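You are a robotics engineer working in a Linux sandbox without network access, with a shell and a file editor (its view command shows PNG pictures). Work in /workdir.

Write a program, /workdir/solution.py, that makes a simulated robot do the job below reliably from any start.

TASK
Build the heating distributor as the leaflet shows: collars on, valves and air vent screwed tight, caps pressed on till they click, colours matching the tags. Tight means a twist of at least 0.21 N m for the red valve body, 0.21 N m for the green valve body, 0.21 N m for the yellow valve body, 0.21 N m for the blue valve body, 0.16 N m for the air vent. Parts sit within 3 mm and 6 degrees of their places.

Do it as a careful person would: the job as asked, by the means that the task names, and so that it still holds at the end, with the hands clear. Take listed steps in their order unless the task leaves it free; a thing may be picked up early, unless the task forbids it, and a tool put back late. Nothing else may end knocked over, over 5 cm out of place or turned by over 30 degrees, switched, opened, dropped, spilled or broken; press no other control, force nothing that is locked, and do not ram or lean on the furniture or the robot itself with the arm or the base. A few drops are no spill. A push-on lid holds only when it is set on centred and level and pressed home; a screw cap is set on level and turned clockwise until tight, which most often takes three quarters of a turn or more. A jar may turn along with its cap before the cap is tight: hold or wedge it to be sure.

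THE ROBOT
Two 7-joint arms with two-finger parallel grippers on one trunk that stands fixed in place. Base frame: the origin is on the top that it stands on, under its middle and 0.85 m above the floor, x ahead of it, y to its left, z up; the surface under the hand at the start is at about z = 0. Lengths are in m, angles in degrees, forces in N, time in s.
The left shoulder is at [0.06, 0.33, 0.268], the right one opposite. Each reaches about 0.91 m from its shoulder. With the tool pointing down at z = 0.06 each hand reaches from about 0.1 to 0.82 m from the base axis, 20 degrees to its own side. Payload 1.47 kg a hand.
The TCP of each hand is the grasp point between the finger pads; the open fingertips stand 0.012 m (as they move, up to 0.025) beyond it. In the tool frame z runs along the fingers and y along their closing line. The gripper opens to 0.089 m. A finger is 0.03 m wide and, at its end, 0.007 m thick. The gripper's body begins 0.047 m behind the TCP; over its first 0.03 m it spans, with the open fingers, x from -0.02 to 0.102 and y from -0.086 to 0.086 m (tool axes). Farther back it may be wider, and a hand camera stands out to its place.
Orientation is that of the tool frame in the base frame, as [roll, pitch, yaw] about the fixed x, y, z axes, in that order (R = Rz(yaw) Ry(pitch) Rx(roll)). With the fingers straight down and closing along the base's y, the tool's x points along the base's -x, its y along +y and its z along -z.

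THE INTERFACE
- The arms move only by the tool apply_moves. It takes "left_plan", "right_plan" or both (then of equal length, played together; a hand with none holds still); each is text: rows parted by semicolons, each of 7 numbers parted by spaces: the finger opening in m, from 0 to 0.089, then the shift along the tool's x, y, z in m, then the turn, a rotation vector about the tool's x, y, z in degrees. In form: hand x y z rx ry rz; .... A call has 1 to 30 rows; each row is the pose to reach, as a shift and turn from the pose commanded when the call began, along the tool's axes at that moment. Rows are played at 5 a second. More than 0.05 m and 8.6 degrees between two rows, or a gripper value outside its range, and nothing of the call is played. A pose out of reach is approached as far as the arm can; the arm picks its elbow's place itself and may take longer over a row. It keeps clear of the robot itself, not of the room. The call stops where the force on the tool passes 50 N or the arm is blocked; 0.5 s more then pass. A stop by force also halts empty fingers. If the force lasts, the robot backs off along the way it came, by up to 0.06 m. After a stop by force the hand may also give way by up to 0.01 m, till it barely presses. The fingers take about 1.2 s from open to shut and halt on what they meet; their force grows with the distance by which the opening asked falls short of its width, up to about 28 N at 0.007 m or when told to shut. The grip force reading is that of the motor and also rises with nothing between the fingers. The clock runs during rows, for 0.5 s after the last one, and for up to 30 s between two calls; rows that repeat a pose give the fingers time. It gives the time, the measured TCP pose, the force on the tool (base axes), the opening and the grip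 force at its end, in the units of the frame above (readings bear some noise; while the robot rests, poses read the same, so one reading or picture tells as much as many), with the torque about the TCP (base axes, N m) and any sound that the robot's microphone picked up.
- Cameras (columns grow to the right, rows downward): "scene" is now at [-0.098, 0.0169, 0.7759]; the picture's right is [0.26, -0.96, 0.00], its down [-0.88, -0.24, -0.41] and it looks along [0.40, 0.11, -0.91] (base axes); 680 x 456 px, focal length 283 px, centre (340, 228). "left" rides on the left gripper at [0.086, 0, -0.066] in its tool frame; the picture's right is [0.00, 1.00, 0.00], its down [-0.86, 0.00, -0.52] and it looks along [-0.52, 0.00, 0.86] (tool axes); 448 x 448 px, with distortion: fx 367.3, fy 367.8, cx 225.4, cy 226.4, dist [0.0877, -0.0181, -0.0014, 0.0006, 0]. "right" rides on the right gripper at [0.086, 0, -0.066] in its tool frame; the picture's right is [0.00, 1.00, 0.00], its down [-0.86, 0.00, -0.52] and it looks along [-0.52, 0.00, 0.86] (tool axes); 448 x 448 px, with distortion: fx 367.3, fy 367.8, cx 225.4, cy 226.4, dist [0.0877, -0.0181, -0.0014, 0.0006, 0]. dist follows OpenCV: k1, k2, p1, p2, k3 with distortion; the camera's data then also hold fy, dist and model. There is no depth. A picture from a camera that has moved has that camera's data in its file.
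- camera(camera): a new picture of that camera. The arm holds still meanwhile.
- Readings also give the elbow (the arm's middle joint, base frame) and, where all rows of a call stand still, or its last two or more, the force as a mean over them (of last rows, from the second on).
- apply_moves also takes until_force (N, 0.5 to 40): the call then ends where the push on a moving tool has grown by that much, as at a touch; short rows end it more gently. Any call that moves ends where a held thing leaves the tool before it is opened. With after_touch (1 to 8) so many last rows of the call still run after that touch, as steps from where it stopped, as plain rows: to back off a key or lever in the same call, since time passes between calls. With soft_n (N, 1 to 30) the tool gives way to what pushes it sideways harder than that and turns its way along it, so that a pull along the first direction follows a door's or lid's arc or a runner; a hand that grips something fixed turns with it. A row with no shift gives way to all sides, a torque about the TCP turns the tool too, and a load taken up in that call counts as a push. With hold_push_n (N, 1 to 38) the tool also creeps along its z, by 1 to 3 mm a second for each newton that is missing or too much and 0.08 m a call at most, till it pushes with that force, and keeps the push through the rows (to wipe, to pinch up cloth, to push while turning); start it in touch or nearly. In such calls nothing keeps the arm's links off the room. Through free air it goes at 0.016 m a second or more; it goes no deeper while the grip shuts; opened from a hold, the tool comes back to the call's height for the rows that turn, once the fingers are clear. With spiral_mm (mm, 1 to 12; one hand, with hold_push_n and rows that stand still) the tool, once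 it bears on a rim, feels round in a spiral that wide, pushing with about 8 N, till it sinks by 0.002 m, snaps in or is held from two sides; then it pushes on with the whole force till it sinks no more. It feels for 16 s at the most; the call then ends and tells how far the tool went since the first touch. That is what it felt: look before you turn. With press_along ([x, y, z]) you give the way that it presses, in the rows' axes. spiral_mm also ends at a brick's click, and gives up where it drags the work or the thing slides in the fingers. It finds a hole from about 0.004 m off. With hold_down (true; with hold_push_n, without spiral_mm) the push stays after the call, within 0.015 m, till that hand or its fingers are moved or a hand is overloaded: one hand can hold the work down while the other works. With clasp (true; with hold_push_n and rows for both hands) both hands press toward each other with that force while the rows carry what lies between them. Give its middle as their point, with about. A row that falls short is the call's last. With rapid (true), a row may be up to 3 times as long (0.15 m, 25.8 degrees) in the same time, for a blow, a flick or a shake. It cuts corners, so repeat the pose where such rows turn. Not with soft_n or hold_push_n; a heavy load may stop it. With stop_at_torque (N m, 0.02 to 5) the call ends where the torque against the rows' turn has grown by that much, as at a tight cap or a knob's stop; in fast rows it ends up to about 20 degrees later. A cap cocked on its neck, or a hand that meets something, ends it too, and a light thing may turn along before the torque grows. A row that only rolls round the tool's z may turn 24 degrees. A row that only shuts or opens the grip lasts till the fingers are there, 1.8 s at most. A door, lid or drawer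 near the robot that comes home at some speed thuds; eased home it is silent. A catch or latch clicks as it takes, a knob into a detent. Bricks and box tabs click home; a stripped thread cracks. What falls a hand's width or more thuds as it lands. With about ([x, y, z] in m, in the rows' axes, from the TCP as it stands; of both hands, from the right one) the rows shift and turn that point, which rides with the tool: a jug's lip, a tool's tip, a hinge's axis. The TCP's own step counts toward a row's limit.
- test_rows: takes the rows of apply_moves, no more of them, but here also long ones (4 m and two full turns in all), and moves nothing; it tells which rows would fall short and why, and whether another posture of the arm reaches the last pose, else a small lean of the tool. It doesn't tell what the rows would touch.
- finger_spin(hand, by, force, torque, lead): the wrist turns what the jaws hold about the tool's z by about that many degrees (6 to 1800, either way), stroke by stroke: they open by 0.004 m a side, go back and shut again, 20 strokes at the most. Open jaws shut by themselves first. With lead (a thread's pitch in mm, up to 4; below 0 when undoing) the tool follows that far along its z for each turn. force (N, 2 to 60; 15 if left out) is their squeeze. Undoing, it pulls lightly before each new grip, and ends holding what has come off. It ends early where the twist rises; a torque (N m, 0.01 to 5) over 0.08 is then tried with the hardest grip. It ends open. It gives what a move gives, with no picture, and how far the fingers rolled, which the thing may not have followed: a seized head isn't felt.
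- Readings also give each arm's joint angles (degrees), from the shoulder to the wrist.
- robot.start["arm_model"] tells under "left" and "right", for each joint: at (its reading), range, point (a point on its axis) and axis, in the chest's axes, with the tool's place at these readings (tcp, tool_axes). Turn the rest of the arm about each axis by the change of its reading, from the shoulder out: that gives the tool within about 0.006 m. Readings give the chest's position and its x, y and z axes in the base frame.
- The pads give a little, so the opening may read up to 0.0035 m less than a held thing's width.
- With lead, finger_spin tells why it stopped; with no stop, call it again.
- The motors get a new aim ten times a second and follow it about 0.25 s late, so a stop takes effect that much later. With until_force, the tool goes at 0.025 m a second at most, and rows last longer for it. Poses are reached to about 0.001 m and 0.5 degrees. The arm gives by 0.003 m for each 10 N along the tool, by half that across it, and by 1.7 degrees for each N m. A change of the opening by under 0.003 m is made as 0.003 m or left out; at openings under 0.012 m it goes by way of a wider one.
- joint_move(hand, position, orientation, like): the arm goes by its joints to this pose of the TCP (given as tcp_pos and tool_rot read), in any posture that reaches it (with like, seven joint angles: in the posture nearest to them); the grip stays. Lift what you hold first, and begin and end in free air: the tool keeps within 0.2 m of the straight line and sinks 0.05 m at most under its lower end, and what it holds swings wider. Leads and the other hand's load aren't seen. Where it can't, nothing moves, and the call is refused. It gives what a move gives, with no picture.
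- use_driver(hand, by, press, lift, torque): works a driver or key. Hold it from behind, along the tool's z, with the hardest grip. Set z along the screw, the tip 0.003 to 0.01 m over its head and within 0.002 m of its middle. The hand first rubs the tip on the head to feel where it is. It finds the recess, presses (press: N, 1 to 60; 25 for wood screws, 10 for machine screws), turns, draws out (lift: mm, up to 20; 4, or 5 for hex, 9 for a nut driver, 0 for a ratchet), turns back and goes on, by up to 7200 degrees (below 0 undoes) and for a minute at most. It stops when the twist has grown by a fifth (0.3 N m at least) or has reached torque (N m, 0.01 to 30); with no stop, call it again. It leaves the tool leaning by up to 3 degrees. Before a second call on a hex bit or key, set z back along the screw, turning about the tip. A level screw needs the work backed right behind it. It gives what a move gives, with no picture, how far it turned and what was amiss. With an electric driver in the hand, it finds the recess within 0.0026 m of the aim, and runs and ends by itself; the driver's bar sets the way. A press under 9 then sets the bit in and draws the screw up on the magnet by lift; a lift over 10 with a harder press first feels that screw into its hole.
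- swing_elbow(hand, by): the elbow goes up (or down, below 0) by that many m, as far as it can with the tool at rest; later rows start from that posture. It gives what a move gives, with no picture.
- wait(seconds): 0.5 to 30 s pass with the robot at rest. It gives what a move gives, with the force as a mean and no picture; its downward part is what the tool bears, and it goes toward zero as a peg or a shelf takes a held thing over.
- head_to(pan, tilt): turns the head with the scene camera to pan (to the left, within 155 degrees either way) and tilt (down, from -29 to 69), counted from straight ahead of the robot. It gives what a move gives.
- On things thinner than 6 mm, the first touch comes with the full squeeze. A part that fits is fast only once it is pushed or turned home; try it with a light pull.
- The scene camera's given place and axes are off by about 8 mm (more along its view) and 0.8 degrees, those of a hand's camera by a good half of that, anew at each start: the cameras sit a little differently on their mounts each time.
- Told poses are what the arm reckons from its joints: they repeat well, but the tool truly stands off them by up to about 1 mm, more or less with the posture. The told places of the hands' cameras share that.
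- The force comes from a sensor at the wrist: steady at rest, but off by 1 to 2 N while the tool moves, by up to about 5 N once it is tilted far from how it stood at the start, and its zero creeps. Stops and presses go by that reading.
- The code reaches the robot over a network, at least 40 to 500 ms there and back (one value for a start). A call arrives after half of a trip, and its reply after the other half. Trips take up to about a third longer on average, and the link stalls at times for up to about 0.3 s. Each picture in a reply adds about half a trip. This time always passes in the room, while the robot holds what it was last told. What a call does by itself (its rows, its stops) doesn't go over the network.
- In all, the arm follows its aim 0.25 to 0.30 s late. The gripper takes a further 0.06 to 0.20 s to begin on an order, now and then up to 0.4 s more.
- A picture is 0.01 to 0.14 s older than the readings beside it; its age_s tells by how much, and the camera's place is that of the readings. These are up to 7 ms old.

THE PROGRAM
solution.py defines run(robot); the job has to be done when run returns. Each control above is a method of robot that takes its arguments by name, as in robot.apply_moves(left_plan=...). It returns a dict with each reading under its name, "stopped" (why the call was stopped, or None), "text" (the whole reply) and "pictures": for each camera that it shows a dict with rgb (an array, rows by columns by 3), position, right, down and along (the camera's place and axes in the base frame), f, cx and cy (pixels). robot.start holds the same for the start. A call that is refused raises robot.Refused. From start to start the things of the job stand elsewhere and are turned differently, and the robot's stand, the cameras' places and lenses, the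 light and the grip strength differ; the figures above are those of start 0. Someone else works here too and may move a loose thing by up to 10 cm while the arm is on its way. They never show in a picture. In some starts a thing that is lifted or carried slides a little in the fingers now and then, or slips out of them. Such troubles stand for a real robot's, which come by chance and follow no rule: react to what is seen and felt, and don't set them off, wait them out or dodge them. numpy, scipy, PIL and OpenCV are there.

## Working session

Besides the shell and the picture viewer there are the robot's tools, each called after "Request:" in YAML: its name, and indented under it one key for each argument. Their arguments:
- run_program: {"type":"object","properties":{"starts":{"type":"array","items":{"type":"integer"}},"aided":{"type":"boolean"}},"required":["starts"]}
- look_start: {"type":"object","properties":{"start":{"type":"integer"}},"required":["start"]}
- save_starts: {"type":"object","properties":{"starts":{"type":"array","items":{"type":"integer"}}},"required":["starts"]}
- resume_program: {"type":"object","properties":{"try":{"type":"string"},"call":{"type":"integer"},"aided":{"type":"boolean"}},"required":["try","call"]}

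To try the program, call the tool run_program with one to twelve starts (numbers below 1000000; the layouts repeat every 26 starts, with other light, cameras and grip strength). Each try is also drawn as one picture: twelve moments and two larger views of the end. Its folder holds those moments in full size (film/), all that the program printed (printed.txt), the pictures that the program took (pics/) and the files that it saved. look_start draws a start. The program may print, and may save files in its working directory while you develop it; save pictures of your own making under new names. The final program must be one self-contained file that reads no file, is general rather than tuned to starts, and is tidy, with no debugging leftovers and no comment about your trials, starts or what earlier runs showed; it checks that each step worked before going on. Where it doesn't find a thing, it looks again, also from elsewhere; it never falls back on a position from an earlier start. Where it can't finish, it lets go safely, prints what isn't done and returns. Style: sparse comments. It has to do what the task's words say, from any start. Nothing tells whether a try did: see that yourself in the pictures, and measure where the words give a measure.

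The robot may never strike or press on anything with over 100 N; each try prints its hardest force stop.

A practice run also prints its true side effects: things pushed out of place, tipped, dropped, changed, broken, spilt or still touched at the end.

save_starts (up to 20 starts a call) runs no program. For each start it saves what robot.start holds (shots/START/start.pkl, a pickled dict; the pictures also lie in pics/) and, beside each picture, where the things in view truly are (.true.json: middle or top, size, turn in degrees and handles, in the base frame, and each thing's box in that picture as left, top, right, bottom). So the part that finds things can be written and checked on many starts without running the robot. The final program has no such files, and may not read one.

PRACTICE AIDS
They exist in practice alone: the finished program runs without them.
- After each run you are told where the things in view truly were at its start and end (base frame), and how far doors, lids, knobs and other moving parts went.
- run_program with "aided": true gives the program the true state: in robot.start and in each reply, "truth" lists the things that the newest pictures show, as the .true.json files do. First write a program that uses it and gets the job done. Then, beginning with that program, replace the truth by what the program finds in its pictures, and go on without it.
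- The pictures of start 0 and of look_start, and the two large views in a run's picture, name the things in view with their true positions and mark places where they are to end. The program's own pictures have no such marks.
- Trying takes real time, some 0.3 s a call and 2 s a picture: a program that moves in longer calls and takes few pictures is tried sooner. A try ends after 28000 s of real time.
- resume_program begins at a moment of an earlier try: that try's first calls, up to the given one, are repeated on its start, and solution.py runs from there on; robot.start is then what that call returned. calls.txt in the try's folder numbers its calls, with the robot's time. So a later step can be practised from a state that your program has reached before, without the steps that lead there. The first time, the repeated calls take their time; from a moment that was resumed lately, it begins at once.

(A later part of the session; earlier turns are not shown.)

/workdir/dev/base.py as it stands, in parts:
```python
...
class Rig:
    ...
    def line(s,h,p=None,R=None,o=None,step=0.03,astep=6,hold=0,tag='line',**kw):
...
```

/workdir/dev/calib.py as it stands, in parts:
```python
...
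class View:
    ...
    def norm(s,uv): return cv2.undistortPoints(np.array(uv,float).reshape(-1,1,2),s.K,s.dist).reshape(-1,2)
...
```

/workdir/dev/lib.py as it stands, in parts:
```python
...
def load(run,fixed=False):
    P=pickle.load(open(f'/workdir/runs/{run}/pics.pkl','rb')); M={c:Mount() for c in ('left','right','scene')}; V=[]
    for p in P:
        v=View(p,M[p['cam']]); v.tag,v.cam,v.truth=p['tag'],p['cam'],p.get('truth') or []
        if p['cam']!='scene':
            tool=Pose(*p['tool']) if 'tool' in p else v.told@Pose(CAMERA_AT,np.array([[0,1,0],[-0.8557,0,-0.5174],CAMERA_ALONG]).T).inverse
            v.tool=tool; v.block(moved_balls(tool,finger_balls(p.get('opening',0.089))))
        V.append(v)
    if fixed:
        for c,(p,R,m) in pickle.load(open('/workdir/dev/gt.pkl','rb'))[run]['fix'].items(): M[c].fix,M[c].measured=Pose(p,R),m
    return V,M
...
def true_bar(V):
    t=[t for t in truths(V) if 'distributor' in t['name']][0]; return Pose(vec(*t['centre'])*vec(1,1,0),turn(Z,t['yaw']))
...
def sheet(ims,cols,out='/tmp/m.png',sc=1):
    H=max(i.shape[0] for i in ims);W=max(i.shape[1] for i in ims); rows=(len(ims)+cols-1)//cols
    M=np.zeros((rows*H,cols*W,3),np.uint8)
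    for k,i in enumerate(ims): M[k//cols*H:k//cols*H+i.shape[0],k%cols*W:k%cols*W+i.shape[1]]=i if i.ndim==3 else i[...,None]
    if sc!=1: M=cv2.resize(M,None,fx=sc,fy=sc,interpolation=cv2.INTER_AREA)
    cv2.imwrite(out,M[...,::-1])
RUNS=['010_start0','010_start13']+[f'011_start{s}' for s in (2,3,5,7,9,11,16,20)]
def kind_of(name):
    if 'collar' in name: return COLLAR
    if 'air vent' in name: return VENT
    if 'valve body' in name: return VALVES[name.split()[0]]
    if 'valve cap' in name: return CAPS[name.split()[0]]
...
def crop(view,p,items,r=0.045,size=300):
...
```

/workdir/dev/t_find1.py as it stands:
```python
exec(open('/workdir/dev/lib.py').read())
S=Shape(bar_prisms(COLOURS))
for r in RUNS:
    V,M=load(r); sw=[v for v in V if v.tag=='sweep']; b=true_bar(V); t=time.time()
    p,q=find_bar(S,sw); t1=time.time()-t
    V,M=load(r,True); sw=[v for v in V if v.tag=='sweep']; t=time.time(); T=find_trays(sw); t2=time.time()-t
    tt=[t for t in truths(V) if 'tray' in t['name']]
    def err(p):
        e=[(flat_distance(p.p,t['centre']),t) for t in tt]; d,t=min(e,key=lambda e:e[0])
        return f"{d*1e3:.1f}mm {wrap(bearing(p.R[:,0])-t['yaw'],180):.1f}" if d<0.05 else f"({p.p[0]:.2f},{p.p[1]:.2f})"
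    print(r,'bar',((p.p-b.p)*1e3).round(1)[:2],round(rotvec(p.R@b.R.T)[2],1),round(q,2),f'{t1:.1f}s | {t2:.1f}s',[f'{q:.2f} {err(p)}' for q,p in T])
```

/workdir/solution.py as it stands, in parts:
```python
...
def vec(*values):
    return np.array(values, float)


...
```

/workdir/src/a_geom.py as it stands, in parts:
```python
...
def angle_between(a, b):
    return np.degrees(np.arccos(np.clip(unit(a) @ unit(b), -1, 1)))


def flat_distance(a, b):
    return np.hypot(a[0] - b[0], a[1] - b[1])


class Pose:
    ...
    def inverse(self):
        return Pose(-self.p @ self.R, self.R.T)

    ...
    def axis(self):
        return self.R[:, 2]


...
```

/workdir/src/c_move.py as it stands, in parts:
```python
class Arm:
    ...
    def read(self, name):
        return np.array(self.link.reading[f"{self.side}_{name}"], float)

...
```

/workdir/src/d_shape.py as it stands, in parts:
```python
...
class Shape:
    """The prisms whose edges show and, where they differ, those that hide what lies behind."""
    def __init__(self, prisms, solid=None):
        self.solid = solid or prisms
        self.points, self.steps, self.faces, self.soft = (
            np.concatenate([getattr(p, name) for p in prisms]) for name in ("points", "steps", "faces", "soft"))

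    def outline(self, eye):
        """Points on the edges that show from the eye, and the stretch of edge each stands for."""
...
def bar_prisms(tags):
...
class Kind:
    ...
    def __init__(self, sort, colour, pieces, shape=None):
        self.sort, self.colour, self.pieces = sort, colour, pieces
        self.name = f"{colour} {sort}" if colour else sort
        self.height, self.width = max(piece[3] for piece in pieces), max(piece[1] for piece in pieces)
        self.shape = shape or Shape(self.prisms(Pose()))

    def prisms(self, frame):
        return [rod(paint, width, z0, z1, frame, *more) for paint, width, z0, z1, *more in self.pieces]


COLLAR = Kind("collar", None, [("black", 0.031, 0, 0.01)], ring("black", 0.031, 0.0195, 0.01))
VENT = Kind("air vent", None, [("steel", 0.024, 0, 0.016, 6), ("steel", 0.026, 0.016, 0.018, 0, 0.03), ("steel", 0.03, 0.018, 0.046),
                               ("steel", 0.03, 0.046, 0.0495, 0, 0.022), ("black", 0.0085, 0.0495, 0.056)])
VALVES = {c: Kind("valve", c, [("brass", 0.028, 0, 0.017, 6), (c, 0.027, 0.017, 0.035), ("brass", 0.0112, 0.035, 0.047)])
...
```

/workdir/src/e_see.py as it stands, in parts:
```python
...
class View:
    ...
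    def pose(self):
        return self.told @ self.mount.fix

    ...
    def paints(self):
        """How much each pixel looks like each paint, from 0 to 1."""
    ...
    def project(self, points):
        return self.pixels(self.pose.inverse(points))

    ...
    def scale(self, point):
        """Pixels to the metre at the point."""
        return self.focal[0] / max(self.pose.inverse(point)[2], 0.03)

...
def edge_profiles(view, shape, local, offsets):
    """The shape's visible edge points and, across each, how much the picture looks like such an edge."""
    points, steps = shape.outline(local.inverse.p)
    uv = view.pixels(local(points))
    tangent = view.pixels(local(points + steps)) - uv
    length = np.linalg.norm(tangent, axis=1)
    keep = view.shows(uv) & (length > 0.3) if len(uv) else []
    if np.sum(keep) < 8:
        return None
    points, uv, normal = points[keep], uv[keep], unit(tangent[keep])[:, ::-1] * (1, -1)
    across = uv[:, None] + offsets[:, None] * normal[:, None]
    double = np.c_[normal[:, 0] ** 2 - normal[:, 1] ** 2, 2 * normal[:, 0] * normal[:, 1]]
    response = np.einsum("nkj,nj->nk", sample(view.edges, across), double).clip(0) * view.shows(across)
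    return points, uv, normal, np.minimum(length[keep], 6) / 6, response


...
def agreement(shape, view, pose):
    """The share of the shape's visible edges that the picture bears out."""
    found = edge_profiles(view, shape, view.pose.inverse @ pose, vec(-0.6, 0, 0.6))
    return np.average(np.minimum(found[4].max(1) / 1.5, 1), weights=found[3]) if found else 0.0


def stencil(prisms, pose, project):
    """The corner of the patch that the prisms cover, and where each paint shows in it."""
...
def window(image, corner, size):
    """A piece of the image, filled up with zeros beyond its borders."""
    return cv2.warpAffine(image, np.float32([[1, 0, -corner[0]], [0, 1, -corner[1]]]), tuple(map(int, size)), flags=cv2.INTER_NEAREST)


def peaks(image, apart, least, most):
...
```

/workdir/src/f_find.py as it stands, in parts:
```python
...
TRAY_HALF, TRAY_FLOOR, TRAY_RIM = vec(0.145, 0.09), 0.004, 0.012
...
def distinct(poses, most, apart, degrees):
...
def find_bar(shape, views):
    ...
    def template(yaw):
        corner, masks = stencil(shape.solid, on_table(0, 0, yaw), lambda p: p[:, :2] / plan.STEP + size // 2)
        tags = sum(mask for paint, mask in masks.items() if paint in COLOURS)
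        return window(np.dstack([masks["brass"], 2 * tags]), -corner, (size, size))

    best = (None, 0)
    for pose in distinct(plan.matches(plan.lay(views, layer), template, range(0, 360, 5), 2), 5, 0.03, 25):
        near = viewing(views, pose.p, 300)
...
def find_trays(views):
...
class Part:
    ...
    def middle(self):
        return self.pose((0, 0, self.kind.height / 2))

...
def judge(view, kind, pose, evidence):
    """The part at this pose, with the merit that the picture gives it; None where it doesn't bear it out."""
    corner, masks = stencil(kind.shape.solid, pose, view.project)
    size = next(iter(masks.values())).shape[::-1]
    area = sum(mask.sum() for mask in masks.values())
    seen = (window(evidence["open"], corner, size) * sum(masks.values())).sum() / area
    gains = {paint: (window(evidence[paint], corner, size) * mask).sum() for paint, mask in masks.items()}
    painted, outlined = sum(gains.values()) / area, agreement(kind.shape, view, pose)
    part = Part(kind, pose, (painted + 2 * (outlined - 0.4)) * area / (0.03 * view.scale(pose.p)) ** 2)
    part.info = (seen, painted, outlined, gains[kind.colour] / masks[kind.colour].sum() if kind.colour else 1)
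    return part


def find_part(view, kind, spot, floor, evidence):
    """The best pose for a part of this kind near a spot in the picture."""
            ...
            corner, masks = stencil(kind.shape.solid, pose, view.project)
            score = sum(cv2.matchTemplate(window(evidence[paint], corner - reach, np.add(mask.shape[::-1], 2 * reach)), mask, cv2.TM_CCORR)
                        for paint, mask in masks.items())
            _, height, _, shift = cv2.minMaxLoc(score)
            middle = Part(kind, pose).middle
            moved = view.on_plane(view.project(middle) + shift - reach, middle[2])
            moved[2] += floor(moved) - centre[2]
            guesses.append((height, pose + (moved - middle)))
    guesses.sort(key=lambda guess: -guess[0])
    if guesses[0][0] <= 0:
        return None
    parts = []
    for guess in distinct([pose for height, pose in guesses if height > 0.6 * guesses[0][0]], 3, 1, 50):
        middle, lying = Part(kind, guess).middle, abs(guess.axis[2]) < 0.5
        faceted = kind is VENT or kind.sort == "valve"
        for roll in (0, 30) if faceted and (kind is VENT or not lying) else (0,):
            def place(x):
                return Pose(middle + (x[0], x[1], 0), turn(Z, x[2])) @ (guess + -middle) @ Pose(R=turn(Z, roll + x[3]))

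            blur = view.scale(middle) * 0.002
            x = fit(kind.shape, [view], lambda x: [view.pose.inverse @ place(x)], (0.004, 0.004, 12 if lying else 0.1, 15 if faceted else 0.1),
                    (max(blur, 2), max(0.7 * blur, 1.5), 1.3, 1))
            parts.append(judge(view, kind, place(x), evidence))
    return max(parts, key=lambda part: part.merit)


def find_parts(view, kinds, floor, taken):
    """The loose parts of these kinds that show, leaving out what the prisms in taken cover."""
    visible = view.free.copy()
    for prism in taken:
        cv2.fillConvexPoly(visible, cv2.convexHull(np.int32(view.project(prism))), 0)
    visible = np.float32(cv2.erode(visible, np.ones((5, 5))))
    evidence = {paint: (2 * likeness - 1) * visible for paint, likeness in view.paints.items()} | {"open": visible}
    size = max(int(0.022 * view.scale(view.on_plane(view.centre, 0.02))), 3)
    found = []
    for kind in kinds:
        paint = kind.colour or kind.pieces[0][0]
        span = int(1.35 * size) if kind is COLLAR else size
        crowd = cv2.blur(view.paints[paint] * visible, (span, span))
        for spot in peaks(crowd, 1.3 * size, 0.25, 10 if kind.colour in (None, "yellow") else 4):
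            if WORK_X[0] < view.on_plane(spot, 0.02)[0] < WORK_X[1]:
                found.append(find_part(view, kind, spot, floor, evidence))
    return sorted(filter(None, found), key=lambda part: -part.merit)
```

```bash
cd /workdir; python - <<'EOF'
s=open('src/f_find.py').read()
s=s.replace('''        tags = sum(mask for paint, mask in masks.items() if paint in COLOURS)
        return window(np.dstack([masks["brass"], 2 * tags]), -corner, (size, size))
''','''        tags = sum(mask for paint, mask in masks.items() if paint in COLOURS)
        brass, tags, whole = (window(mask, -corner, (size, size)) for mask in (masks["brass"], tags, sum(masks.values())))
        around = cv2.dilate(whole, np.ones((11, 11))) - whole
        return np.dstack([brass - around * brass.sum() / around.sum(), 2 * tags])
''')
s=s.replace('''        crowd = cv2.blur(view.paints[paint] * visible, (span, span))
        for spot in peaks(crowd, 1.3 * size, 0.25,''','''        near, wide = (cv2.blur(view.paints[paint] * visible, (n, n)) for n in (span, 4 * size))
        for spot in peaks(near - wide, 1.3 * size, 0.15,''')
open('src/f_find.py','w').write(s)
EOF
python dev/t_find1.py | cut -d'|' -f1
cat > dev/t_find2.py <<'EOF'
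exec(open('/workdir/dev/lib.py').read())
GT=pickle.load(open('/workdir/dev/gt.pkl','rb')); S=Shape(bar_prisms(COLOURS)); KINDS=[COLLAR,VENT,*VALVES.values(),*CAPS.values()]; K={k.name:k for k in KINDS}
rows=[]; ims=[]
for r in RUNS:
    V,M=load(r,True); sw=[v for v in V if v.tag=='sweep']; b=true_bar(V); trays=[p for q,p in find_trays(sw)[:2]]
    floor=lambda p: TRAY_FLOOR if any((np.abs(t.inverse(p)[:2])<TRAY_HALF).all() for t in trays) else 0
    G=[Part(K[n],Pose(p,R)) for n,p,R,s in GT[r]['parts']]; t0=time.time()
    ymin=min(t.p[1] for t in trays)-0.155
    for v in V:
        if v.cam=='scene' or not v.mount.measured: continue
        F=find_parts(v,KINDS,floor,[b(p.corners) for p in S.solid]); F=[f for f in F if f.middle[1]>ymin]
        for f in F:
            g=[g for g in G if g.kind is f.kind and np.linalg.norm(g.middle-f.middle)<0.006 and angle_between(g.pose.axis,f.pose.axis)<15]
            near=any(flat_distance(g.middle,f.middle)<0.025 for g in G)
            rows.append((f.kind.sort,'T' if g else 'N' if near else 'F',f.merit,*f.info,flat_distance(g[0].middle,f.middle) if g else 0,r,V.index(v),f.kind.name,f.pose.p,f.pose.R))
        for g in G:
            c,m=stencil(g.kind.shape.solid,g.pose,v.project) if np.abs(v.project(g.middle)-224).max()<230 else (None,None)
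            if m is None or v.pose.inverse(g.middle)[2]>0.52: continue
            m=sum(m.values())
            if (window(np.float32(v.free),c,m.shape[::-1])*m).sum()/m.sum()>0.97 and not any(f.kind is g.kind and np.linalg.norm(g.middle-f.middle)<0.006 and angle_between(g.pose.axis,f.pose.axis)<15 for f in F):
                print('MISS',r,V.index(v),g.kind.name); ims.append(crop(v,g.middle,[(f.kind.shape,f.pose) for f in F if f.kind is g.kind],size=200))
    print(r,round((time.time()-t0)/len(V),2),'s/view')
pickle.dump(rows,open('/tmp/rows.pkl','wb'))
for sort in ('collar','valve','cap','air vent'):
    for c in 'TNF':
        a=np.array([x[2:8] for x in rows if x[0]==sort and x[1]==c and x[3]>0.9])
        q=(0,5,50) if c=='T' else (50,95,100)
        if len(a): print(sort,c,len(a),'merit',np.percentile(a[:,0],q).round(2),'paint',np.percentile(a[:,2],q).round(2),'edge',np.percentile(a[:,3],q).round(2),'col',np.percentile(a[:,4],q).round(2),'err',np.percentile(a[:,5]*1e3,(50,95,100)).round(1))
if ims: sheet(ims,7)
EOF
python dev/t_find2.py
```

```text
010_start0 bar [-1.1  4.9] -0.3 0.87 3.3s 
010_start13 bar [ 2.4 -2.2] -0.2 0.71 2.7s 
011_start2 bar [1.8 1.4] -2.3 0.74 2.1s 
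011_start3 bar [ 2.8 -4.2] -0.8 0.74 2.6s 
011_start5 bar [0.7 0. ] 1.0 0.73 2.9s 
011_start7 bar [ 3.  -2.4] 0.5 0.72 2.7s 
011_start9 bar [ 1.  -4.3] 0.5 0.63 2.8s 
011_start11 bar [-2.5 -0.6] 0.2 0.66 2.7s 
011_start16 bar [2.5 1.5] 0.1 0.94 3.0s 
011_start20 bar [-2.   6.6] 0.0 0.7 3.1s 
010_start0 1.19 s/view
010_start13 0.94 s/view
MISS 011_start2 5 red cap
011_start2 1.25 s/view
011_start3 1.37 s/view
MISS 011_start5 3 blue valve
011_start5 1.18 s/view
011_start7 1.25 s/view
011_start9 1.24 s/view
MISS 011_start11 4 yellow valve
MISS 011_start11 13 yellow valve
011_start11 1.25 s/view
011_start16 1.16 s/view
011_start20 1.13 s/view
collar T 71 merit [0.73 0.96 1.42] paint [0.3  0.64 0.9 ] edge [0.59 0.65 0.82] col [1. 1. 1.] err [1.  2.5 3.6]
collar N 26 merit [0.02 0.51 0.65] paint [0.09 0.63 0.86] edge [0.35 0.43 0.45] col [1. 1. 1.] err [0. 0. 0.]
collar F 120 merit [0.07 0.49 0.63] paint [0.44 0.94 1.  ] edge [0.2  0.31 0.46] col [1. 1. 1.] err [0. 0. 0.]
valve T 52 merit [1.02 1.12 1.84] paint [0.02 0.12 0.59] edge [0.56 0.65 0.75] col [-0.13  0.27  0.7 ] err [1.  1.7 2.4]
valve N 63 merit [1.02 1.73 2.51] paint [0.25 0.75 0.86] edge [0.7  0.79 0.8 ] col [0.95 1.   1.  ] err [0. 0. 0.]
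valve F 110 merit [0.31 1.   1.41] paint [0.48 0.92 0.94] edge [0.22 0.34 0.57] col [0.49 0.95 0.98] err [0. 0. 0.]
cap T 51 merit [1.28 1.62 2.11] paint [0.3  0.56 0.86] edge [0.87 0.92 0.97] col [0.3  0.56 0.86] err [0.9 1.7 1.9]
cap N 73 merit [0.59 2.14 2.63] paint [0.2  0.94 0.95] edge [0.6  0.9  0.97] col [0.2  0.94 0.95] err [0. 0. 0.]
cap F 174 merit [0.11 1.14 1.96] paint [0.43 0.91 0.95] edge [0.22 0.46 0.8 ] col [0.43 0.91 0.95] err [0. 0. 0.]
air vent T 21 merit [1.38 1.7  2.65] paint [0.35 0.61 0.9 ] edge [0.55 0.55 0.62] col [1. 1. 1.] err [1.1 2.7 3.2]
air vent N 69 merit [1.69 2.03 2.11] paint [0.71 0.92 0.97] edge [0.63 0.83 0.84] col [1. 1. 1.] err [0. 0. 0.]
air vent F 303 merit [0.26 1.2  1.77] paint [0.43 0.89 0.97] edge [0.23 0.36 0.49] col [1. 1. 1.] err [0. 0. 0.]
```

View /tmp/m.png

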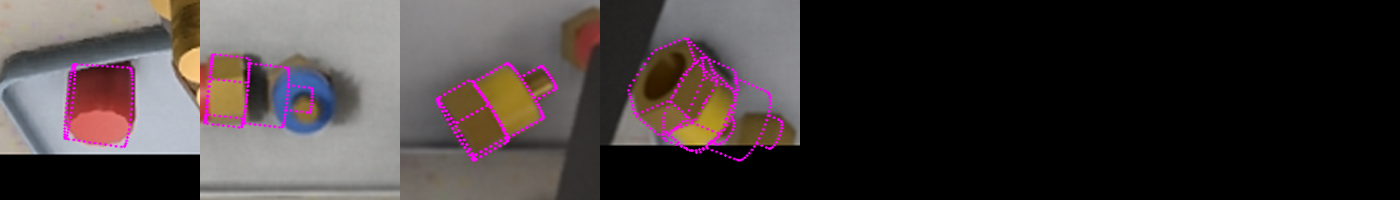

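```bash
cd /workdir; python - <<'EOF'
s=open('src/f_find.py').read()
s=s.replace('''    guesses.sort(key=lambda guess: -guess[0])
    if guesses[0][0] <= 0:
        return None
    parts = []
    for guess in distinct([pose for height, pose in guesses if height > 0.6 * guesses[0][0]], 3, 1, 50):
''','''    least = -0.1 * (0.03 * view.scale(centre)) ** 2
    standing = [pose for height, pose in guesses if pose.axis[2] > 0.5 and height > 2 * least]
    lying = [pose for height, pose in sorted(guesses, key=lambda guess: -guess[0]) if abs(pose.axis[2]) < 0.5 and height > least]
    parts = []
    for guess in standing + distinct(lying, 2, 1, 50):
''')
s=s.replace("    return max(parts, key=lambda part: part.merit)\n","    return parts\n")
s=s.replace("found.append(find_part(view, kind, spot, floor, evidence))","found += find_part(view, kind, spot, floor, evidence)")
s=s.replace('''    part.info = (seen, painted, outlined, gains[kind.colour] / masks[kind.colour].sum() if kind.colour else 1)
''','''    f = edge_profiles(view, kind.shape, view.pose.inverse @ pose, vec(0))
    inner = cv2.erode(sum(masks.values()), np.ones((3, 3)), borderValue=0)
    L = 0
    if f:
        pts, st = kind.shape.outline(pose.inverse(view.pose.p))
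        a, b = view.project(pose(pts)), view.project(pose(pts + st))
        L = np.linalg.norm(b - a, axis=1).sum() / view.scale(pose.p) * 10
        for u, w in zip(a - corner, b - corner):
            cv2.line(inner, np.int32(1.5 * u - 0.5 * w + 0.5), np.int32(0.5 * u + 0.5 * w + 0.5), 0, 4)
    clutter = (window(np.float32(np.minimum(np.linalg.norm(view.edges, axis=2), 2) ** 2), corner, size) * inner).sum() / (inner.sum() + 10)
    part.info = (seen, painted, outlined, gains[kind.colour] / masks[kind.colour].sum() if kind.colour else 1, L, clutter, area / (0.03 * view.scale(pose.p)) ** 2, min(gains[p] / (masks[p].sum() + 1) for p in masks))
''')
open('src/f_find.py','w').write(s)
s=open('dev/t_find2.py').read()
s=s[:s.index("for sort in ('collar'")].replace("            rows.append((f.kind.sort","            if r=='011_start11' and f.kind.name=='yellow valve': continue\n            rows.append((f.kind.sort")
open('dev/t_find2.py','w').write(s)
EOF
python dev/t_find2.py; cat > dev/t_find3.py <<'EOF'
import pickle,numpy as np
rows=pickle.load(open('/tmp/rows.pkl','rb'))
names='seen paint edge col L clutter area minp'.split()
for sort in ('collar','valve','cap','air vent'):
  for up in (1,0):
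    for c in 'TNF':
        a=np.array([x[3:11] for x in rows if x[0]==sort and x[1]==c and x[3]>0.9 and (x[-1][2,2]>0.5)==up and (c=='T' or x[5]>0.5)])
        if len(a): print(f'{sort:8s}','up ' if up else 'lie',c,f'{len(a):4d}',' '.join(f"{n} {np.percentile(a[:,i],(0,10,50,90,100)).round(2)}" for i,n in enumerate(names) if n in('paint','edge','col','clutter')),'L',np.median(a[:,4]).round(1))
EOF
python dev/t_find3.py
```

```text
010_start0 1.84 s/view
010_start13 1.51 s/view
MISS 011_start2 5 red cap
011_start2 1.99 s/view
011_start3 2.14 s/view
011_start5 1.81 s/view
011_start7 1.9 s/view
011_start9 1.92 s/view
MISS 011_start11 4 yellow valve
MISS 011_start11 13 yellow valve
011_start11 1.92 s/view
011_start16 1.8 s/view
011_start20 1.73 s/view
collar   up  T   71 paint [0.3  0.83 0.9  0.94 0.97] edge [0.59 0.71 0.82 0.88 0.93] col [1. 1. 1. 1. 1.] clutter [0.   0.01 0.05 0.25 1.12] L 2.5
collar   up  N    5 paint [-0.6  -0.51 -0.32 -0.13 -0.06] edge [0.51 0.51 0.63 0.66 0.68] col [1. 1. 1. 1. 1.] clutter [0.27 0.37 0.74 1.22 1.44] L 2.5
valve    up  T   34 paint [0.02 0.08 0.25 0.79 0.86] edge [0.68 0.71 0.8  0.89 0.92] col [0.27 0.29 0.61 0.91 0.98] clutter [0.04 0.05 0.08 0.2  0.24] L 3.3
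valve    up  N  104 paint [-0.18  0.14  0.27  0.67  0.82] edge [0.51 0.62 0.71 0.78 0.8 ] col [0.11 0.81 0.97 1.   1.  ] clutter [0.01 0.01 0.05 0.31 0.71] L 3.3
valve    up  F    4 paint [-0.11 -0.08  0.01  0.04  0.04] edge [0.5  0.51 0.54 0.56 0.57] col [0.54 0.65 0.95 0.98 0.98] clutter [0.29 0.29 0.3  0.33 0.34] L 3.8
valve    lie T   36 paint [0.13 0.38 0.6  0.77 0.85] edge [0.56 0.67 0.74 0.77 0.81] col [-0.13  0.35  0.73  0.96  0.99] clutter [0.04 0.07 0.14 0.41 0.76] L 2.9
valve    lie N   22 paint [-0.07 -0.04  0.07  0.59  0.68] edge [0.5  0.51 0.65 0.75 0.8 ] col [-1.   -1.   -0.53  0.73  0.88] clutter [0.04 0.06 0.3  0.39 0.84] L 3.0
cap      up  T   52 paint [0.3  0.78 0.86 0.91 0.95] edge [0.87 0.92 0.97 1.   1.  ] col [0.3  0.78 0.86 0.91 0.95] clutter [0.   0.01 0.05 0.1  0.16] L 1.5
cap      up  N   42 paint [-0.13 -0.01  0.2   0.93  0.95] edge [0.5  0.51 0.6  0.9  0.97] col [-0.13 -0.01  0.2   0.93  0.95] clutter [0.44 0.51 0.71 1.16 1.31] L 1.5
cap      up  F    7 paint [0.09 0.24 0.49 0.63 0.71] edge [0.54 0.54 0.68 0.72 0.74] col [0.09 0.24 0.49 0.63 0.71] clutter [0.13 0.18 0.27 0.45 0.45] L 1.7
cap      lie N  205 paint [-0.09  0.07  0.75  0.88  0.94] edge [0.5  0.55 0.68 0.78 0.87] col [-0.09  0.07  0.75  0.88  0.94] clutter [0.14 0.22 0.49 0.92 1.32] L 1.4
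cap      lie F   14 paint [0.13 0.21 0.5  0.72 0.74] edge [0.73 0.74 0.78 0.79 0.8 ] col [0.13 0.21 0.5  0.72 0.74] clutter [0.07 0.07 0.12 0.17 0.17] L 1.6
air vent up  N  107 paint [0.32 0.4  0.72 0.9  0.97] edge [0.5  0.56 0.71 0.81 0.84] col [1. 1. 1. 1. 1.] clutter [0.15 0.33 0.63 1.11 1.72] L 4.8
air vent lie T   42 paint [0.35 0.62 0.9  0.95 0.97] edge [0.49 0.52 0.59 0.66 0.69] col [1. 1. 1. 1. 1.] clutter [0.29 0.54 0.73 0.87 0.93] L 4.4
air vent lie N   11 paint [0.21 0.23 0.39 0.52 0.55] edge [0.5  0.51 0.52 0.54 0.54] col [1. 1. 1. 1. 1.] clutter [0.32 0.4  0.61 0.76 0.83] L 4.3
```

```bash
cd /workdir; python - <<'EOF'
s=open('src/d_shape.py').read()
s=s.replace('''("steel", 0.026, 0.016, 0.018, 0, 0.03), ("steel", 0.03, 0.018, 0.046),
                               ("steel", 0.03, 0.046, 0.0495, 0, 0.022), ("black", 0.0085, 0.0495, 0.056)])''','''("steel", 0.03, 0.017, 0.046),
                               ("steel", 0.03, 0.046, 0.0495, 0, 0.022), ("black", 0.0085, 0.0495, 0.056)])''').replace('("steel", 0.024, 0, 0.016, 6)','("steel", 0.024, 0, 0.017, 6)')
s=s.replace('''        self.shape = shape or Shape(self.prisms(Pose()))
''','''        self.shape = shape or Shape(self.prisms(Pose()))
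        self.tip = Shape(self.shape.prisms[-1:], self.shape.solid)
''').replace("        self.solid = solid or prisms\n","        self.prisms, self.solid = prisms, solid or prisms\n")
open('src/d_shape.py','w').write(s)
s=open('src/f_find.py').read()
s=s.replace("min(gains[p] / (masks[p].sum() + 1) for p in masks))","agreement(kind.tip, view, pose))")
open('src/f_find.py','w').write(s)
s=open('src/e_see.py').read()
s=s.replace("if np.sum(keep) < 8:","if np.sum(keep) < 5:")
open('src/e_see.py','w').write(s)
EOF
python dev/t_find2.py | grep MISS; cat > dev/t_find3.py <<'EOF'
import pickle,numpy as np
from scipy.optimize import minimize
rows=[x for x in pickle.load(open('/tmp/rows.pkl','rb')) if x[3]>0.9]
names='seen paint edge col L clutter area tip'.split()
for sort in ('collar','valve','cap','air vent'):
    R=[x for x in rows if x[0]==sort]; A=np.array([x[3:11] for x in R]); y=np.array([x[1]=='T' for x in R])
    idx=[2,7,1,3,5] if sort=='valve' else [2,7,1,5]; F=np.c_[A[:,idx],np.ones(len(A))]; sg=2*y-1
    w=minimize(lambda w:np.logaddexp(0,-sg*(F@w)).sum()+0.02*(w[:-1]**2).sum(),np.zeros(F.shape[1])).x; s=F@w
    print(sort,dict(zip([names[i] for i in idx]+['1'],w.round(1))),'T',np.sort(s[y])[:6].round(1),np.median(s[y]).round(1),'F',np.sort(s[~y])[::-1][:8].round(1))
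    for up in (1,0):
      for c in 'TN':
        a=np.array([x[3:11] for x in R if x[1]==c and (x[-1][2,2]>0.5)==up and (c=='T' or x[5]>0.5)])
        if len(a): print('    ','up ' if up else 'lie',c,len(a),' '.join(f"{n} {np.percentile(a[:,i],(0,10,50,90,100)).round(2)}" for i,n in enumerate(names) if n in('edge','tip')))
EOF
python dev/t_find3.py
```

```text
MISS 011_start2 5 red cap
MISS 011_start11 4 yellow valve
MISS 011_start11 13 yellow valve
collar {'edge': np.float64(10.3), 'tip': np.float64(7.1), 'paint': np.float64(5.5), 'clutter': np.float64(0.9), '1': np.float64(-12.4)} T [0.1 0.8 1.8 2.1 3.  3.2] 5.7 F [-1.3 -1.7 -2.1 -2.1 -2.4 -2.6 -3.1 -3.4]
     up  T 71 edge [0.59 0.71 0.82 0.88 0.93] tip [0.39 0.52 0.65 0.74 0.86]
     up  N 5 edge [0.51 0.51 0.63 0.66 0.68] tip [0.12 0.28 0.52 0.78 0.82]
valve {'edge': np.float64(12.5), 'tip': np.float64(12.0), 'paint': np.float64(3.3), 'col': np.float64(2.6), 'clutter': np.float64(1.6), '1': np.float64(-17.3)} T [-5.4 -2.6  0.2  0.2  0.3  0.8] 4.0 F [ 0.1 -0.9 -1.1 -1.2 -1.8 -2.1 -2.1 -2.1]
     up  T 34 edge [0.68 0.71 0.8  0.89 0.92] tip [0.54 0.61 0.87 1.   1.  ]
     up  N 104 edge [0.51 0.62 0.71 0.78 0.8 ] tip [0.   0.   0.02 0.13 0.54]
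     lie T 36 edge [0.56 0.67 0.74 0.77 0.81] tip [0.   0.44 0.61 0.71 0.77]
     lie N 22 edge [0.5  0.51 0.65 0.75 0.8 ] tip [0.   0.09 0.36 0.65 0.69]
cap {'edge': np.float64(11.3), 'tip': np.float64(11.3), 'paint': np.float64(2.3), 'clutter': np.float64(-11.4), '1': np.float64(-20.1)} T [-0.3  0.6  0.7  1.7  1.8  1.8] 3.1 F [-0.2 -0.4 -1.3 -1.8 -1.8 -1.9 -2.  -2.3]
     up  T 52 edge [0.87 0.92 0.97 1.   1.  ] tip [0.87 0.92 0.97 1.   1.  ]
     up  N 42 edge [0.5  0.51 0.6  0.9  0.97] tip [0.5  0.51 0.6  0.9  0.97]
     lie N 205 edge [0.5  0.55 0.68 0.78 0.87] tip [0.5  0.55 0.68 0.78 0.87]
air vent {'edge': np.float64(5.9), 'tip': np.float64(10.2), 'paint': np.float64(4.5), 'clutter': np.float64(1.1), '1': np.float64(-13.9)} T [-5.2 -3.2 -3.2 -2.9 -2.  -2. ] 1.3 F [ 2.7  2.4  0.2 -0.  -0.4 -0.5 -0.7 -0.7]
     up  N 113 edge [0.51 0.59 0.69 0.78 0.8 ] tip [0.04 0.08 0.2  0.31 0.51]
     lie T 42 edge [0.5  0.54 0.61 0.68 0.71] tip [0.25 0.33 0.73 0.94 1.  ]
     lie N 19 edge [0.5  0.5  0.52 0.53 0.56] tip [0.01 0.03 0.24 0.63 0.88]
```

```bash
cd /workdir; cat > dev/t_find4.py <<'EOF'
exec(open('/workdir/dev/lib.py').read())
K={k.name:k for k in [COLLAR,VENT,*VALVES.values(),*CAPS.values()]}
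rows=[x for x in pickle.load(open('/tmp/rows.pkl','rb')) if x[3]>0.9]
def merit(x):
    seen,paint,edge,col,L,cl,area,tip=x[3:11]
    return edge+0.7*tip+0.35*paint
cache={}
def show(x):
    r,i,n,p,R=x[-5:]
    if r not in cache: cache[r]=load(r,True)[0]
    f=Part(K[n],Pose(p,R)); im=crop(cache[r][i],f.middle,[(f.kind.shape,f.pose)],size=190)
    cv2.putText(im,f'{x[1]} e{x[5]:.2f} t{x[10]:.2f} p{x[4]:.2f}',(2,12),0,0.42,(255,255,0),1); return im
ims=[]
for sort in ('air vent','valve'):
    R=[x for x in rows if x[0]==sort]
    best={}
    for x in R:
        if x[1]=='T': best[x[-5:-2]]=max(best.get(x[-5:-2],x),x,key=merit)
    ims+=[show(x) for x in sorted(best.values(),key=merit)[:8]]+[show(x) for x in sorted([x for x in R if x[1]!='T'],key=merit)[::-1][:8]]
sheet(ims,8)
EOF
python dev/t_find4.py
```

```text
(no output)
```

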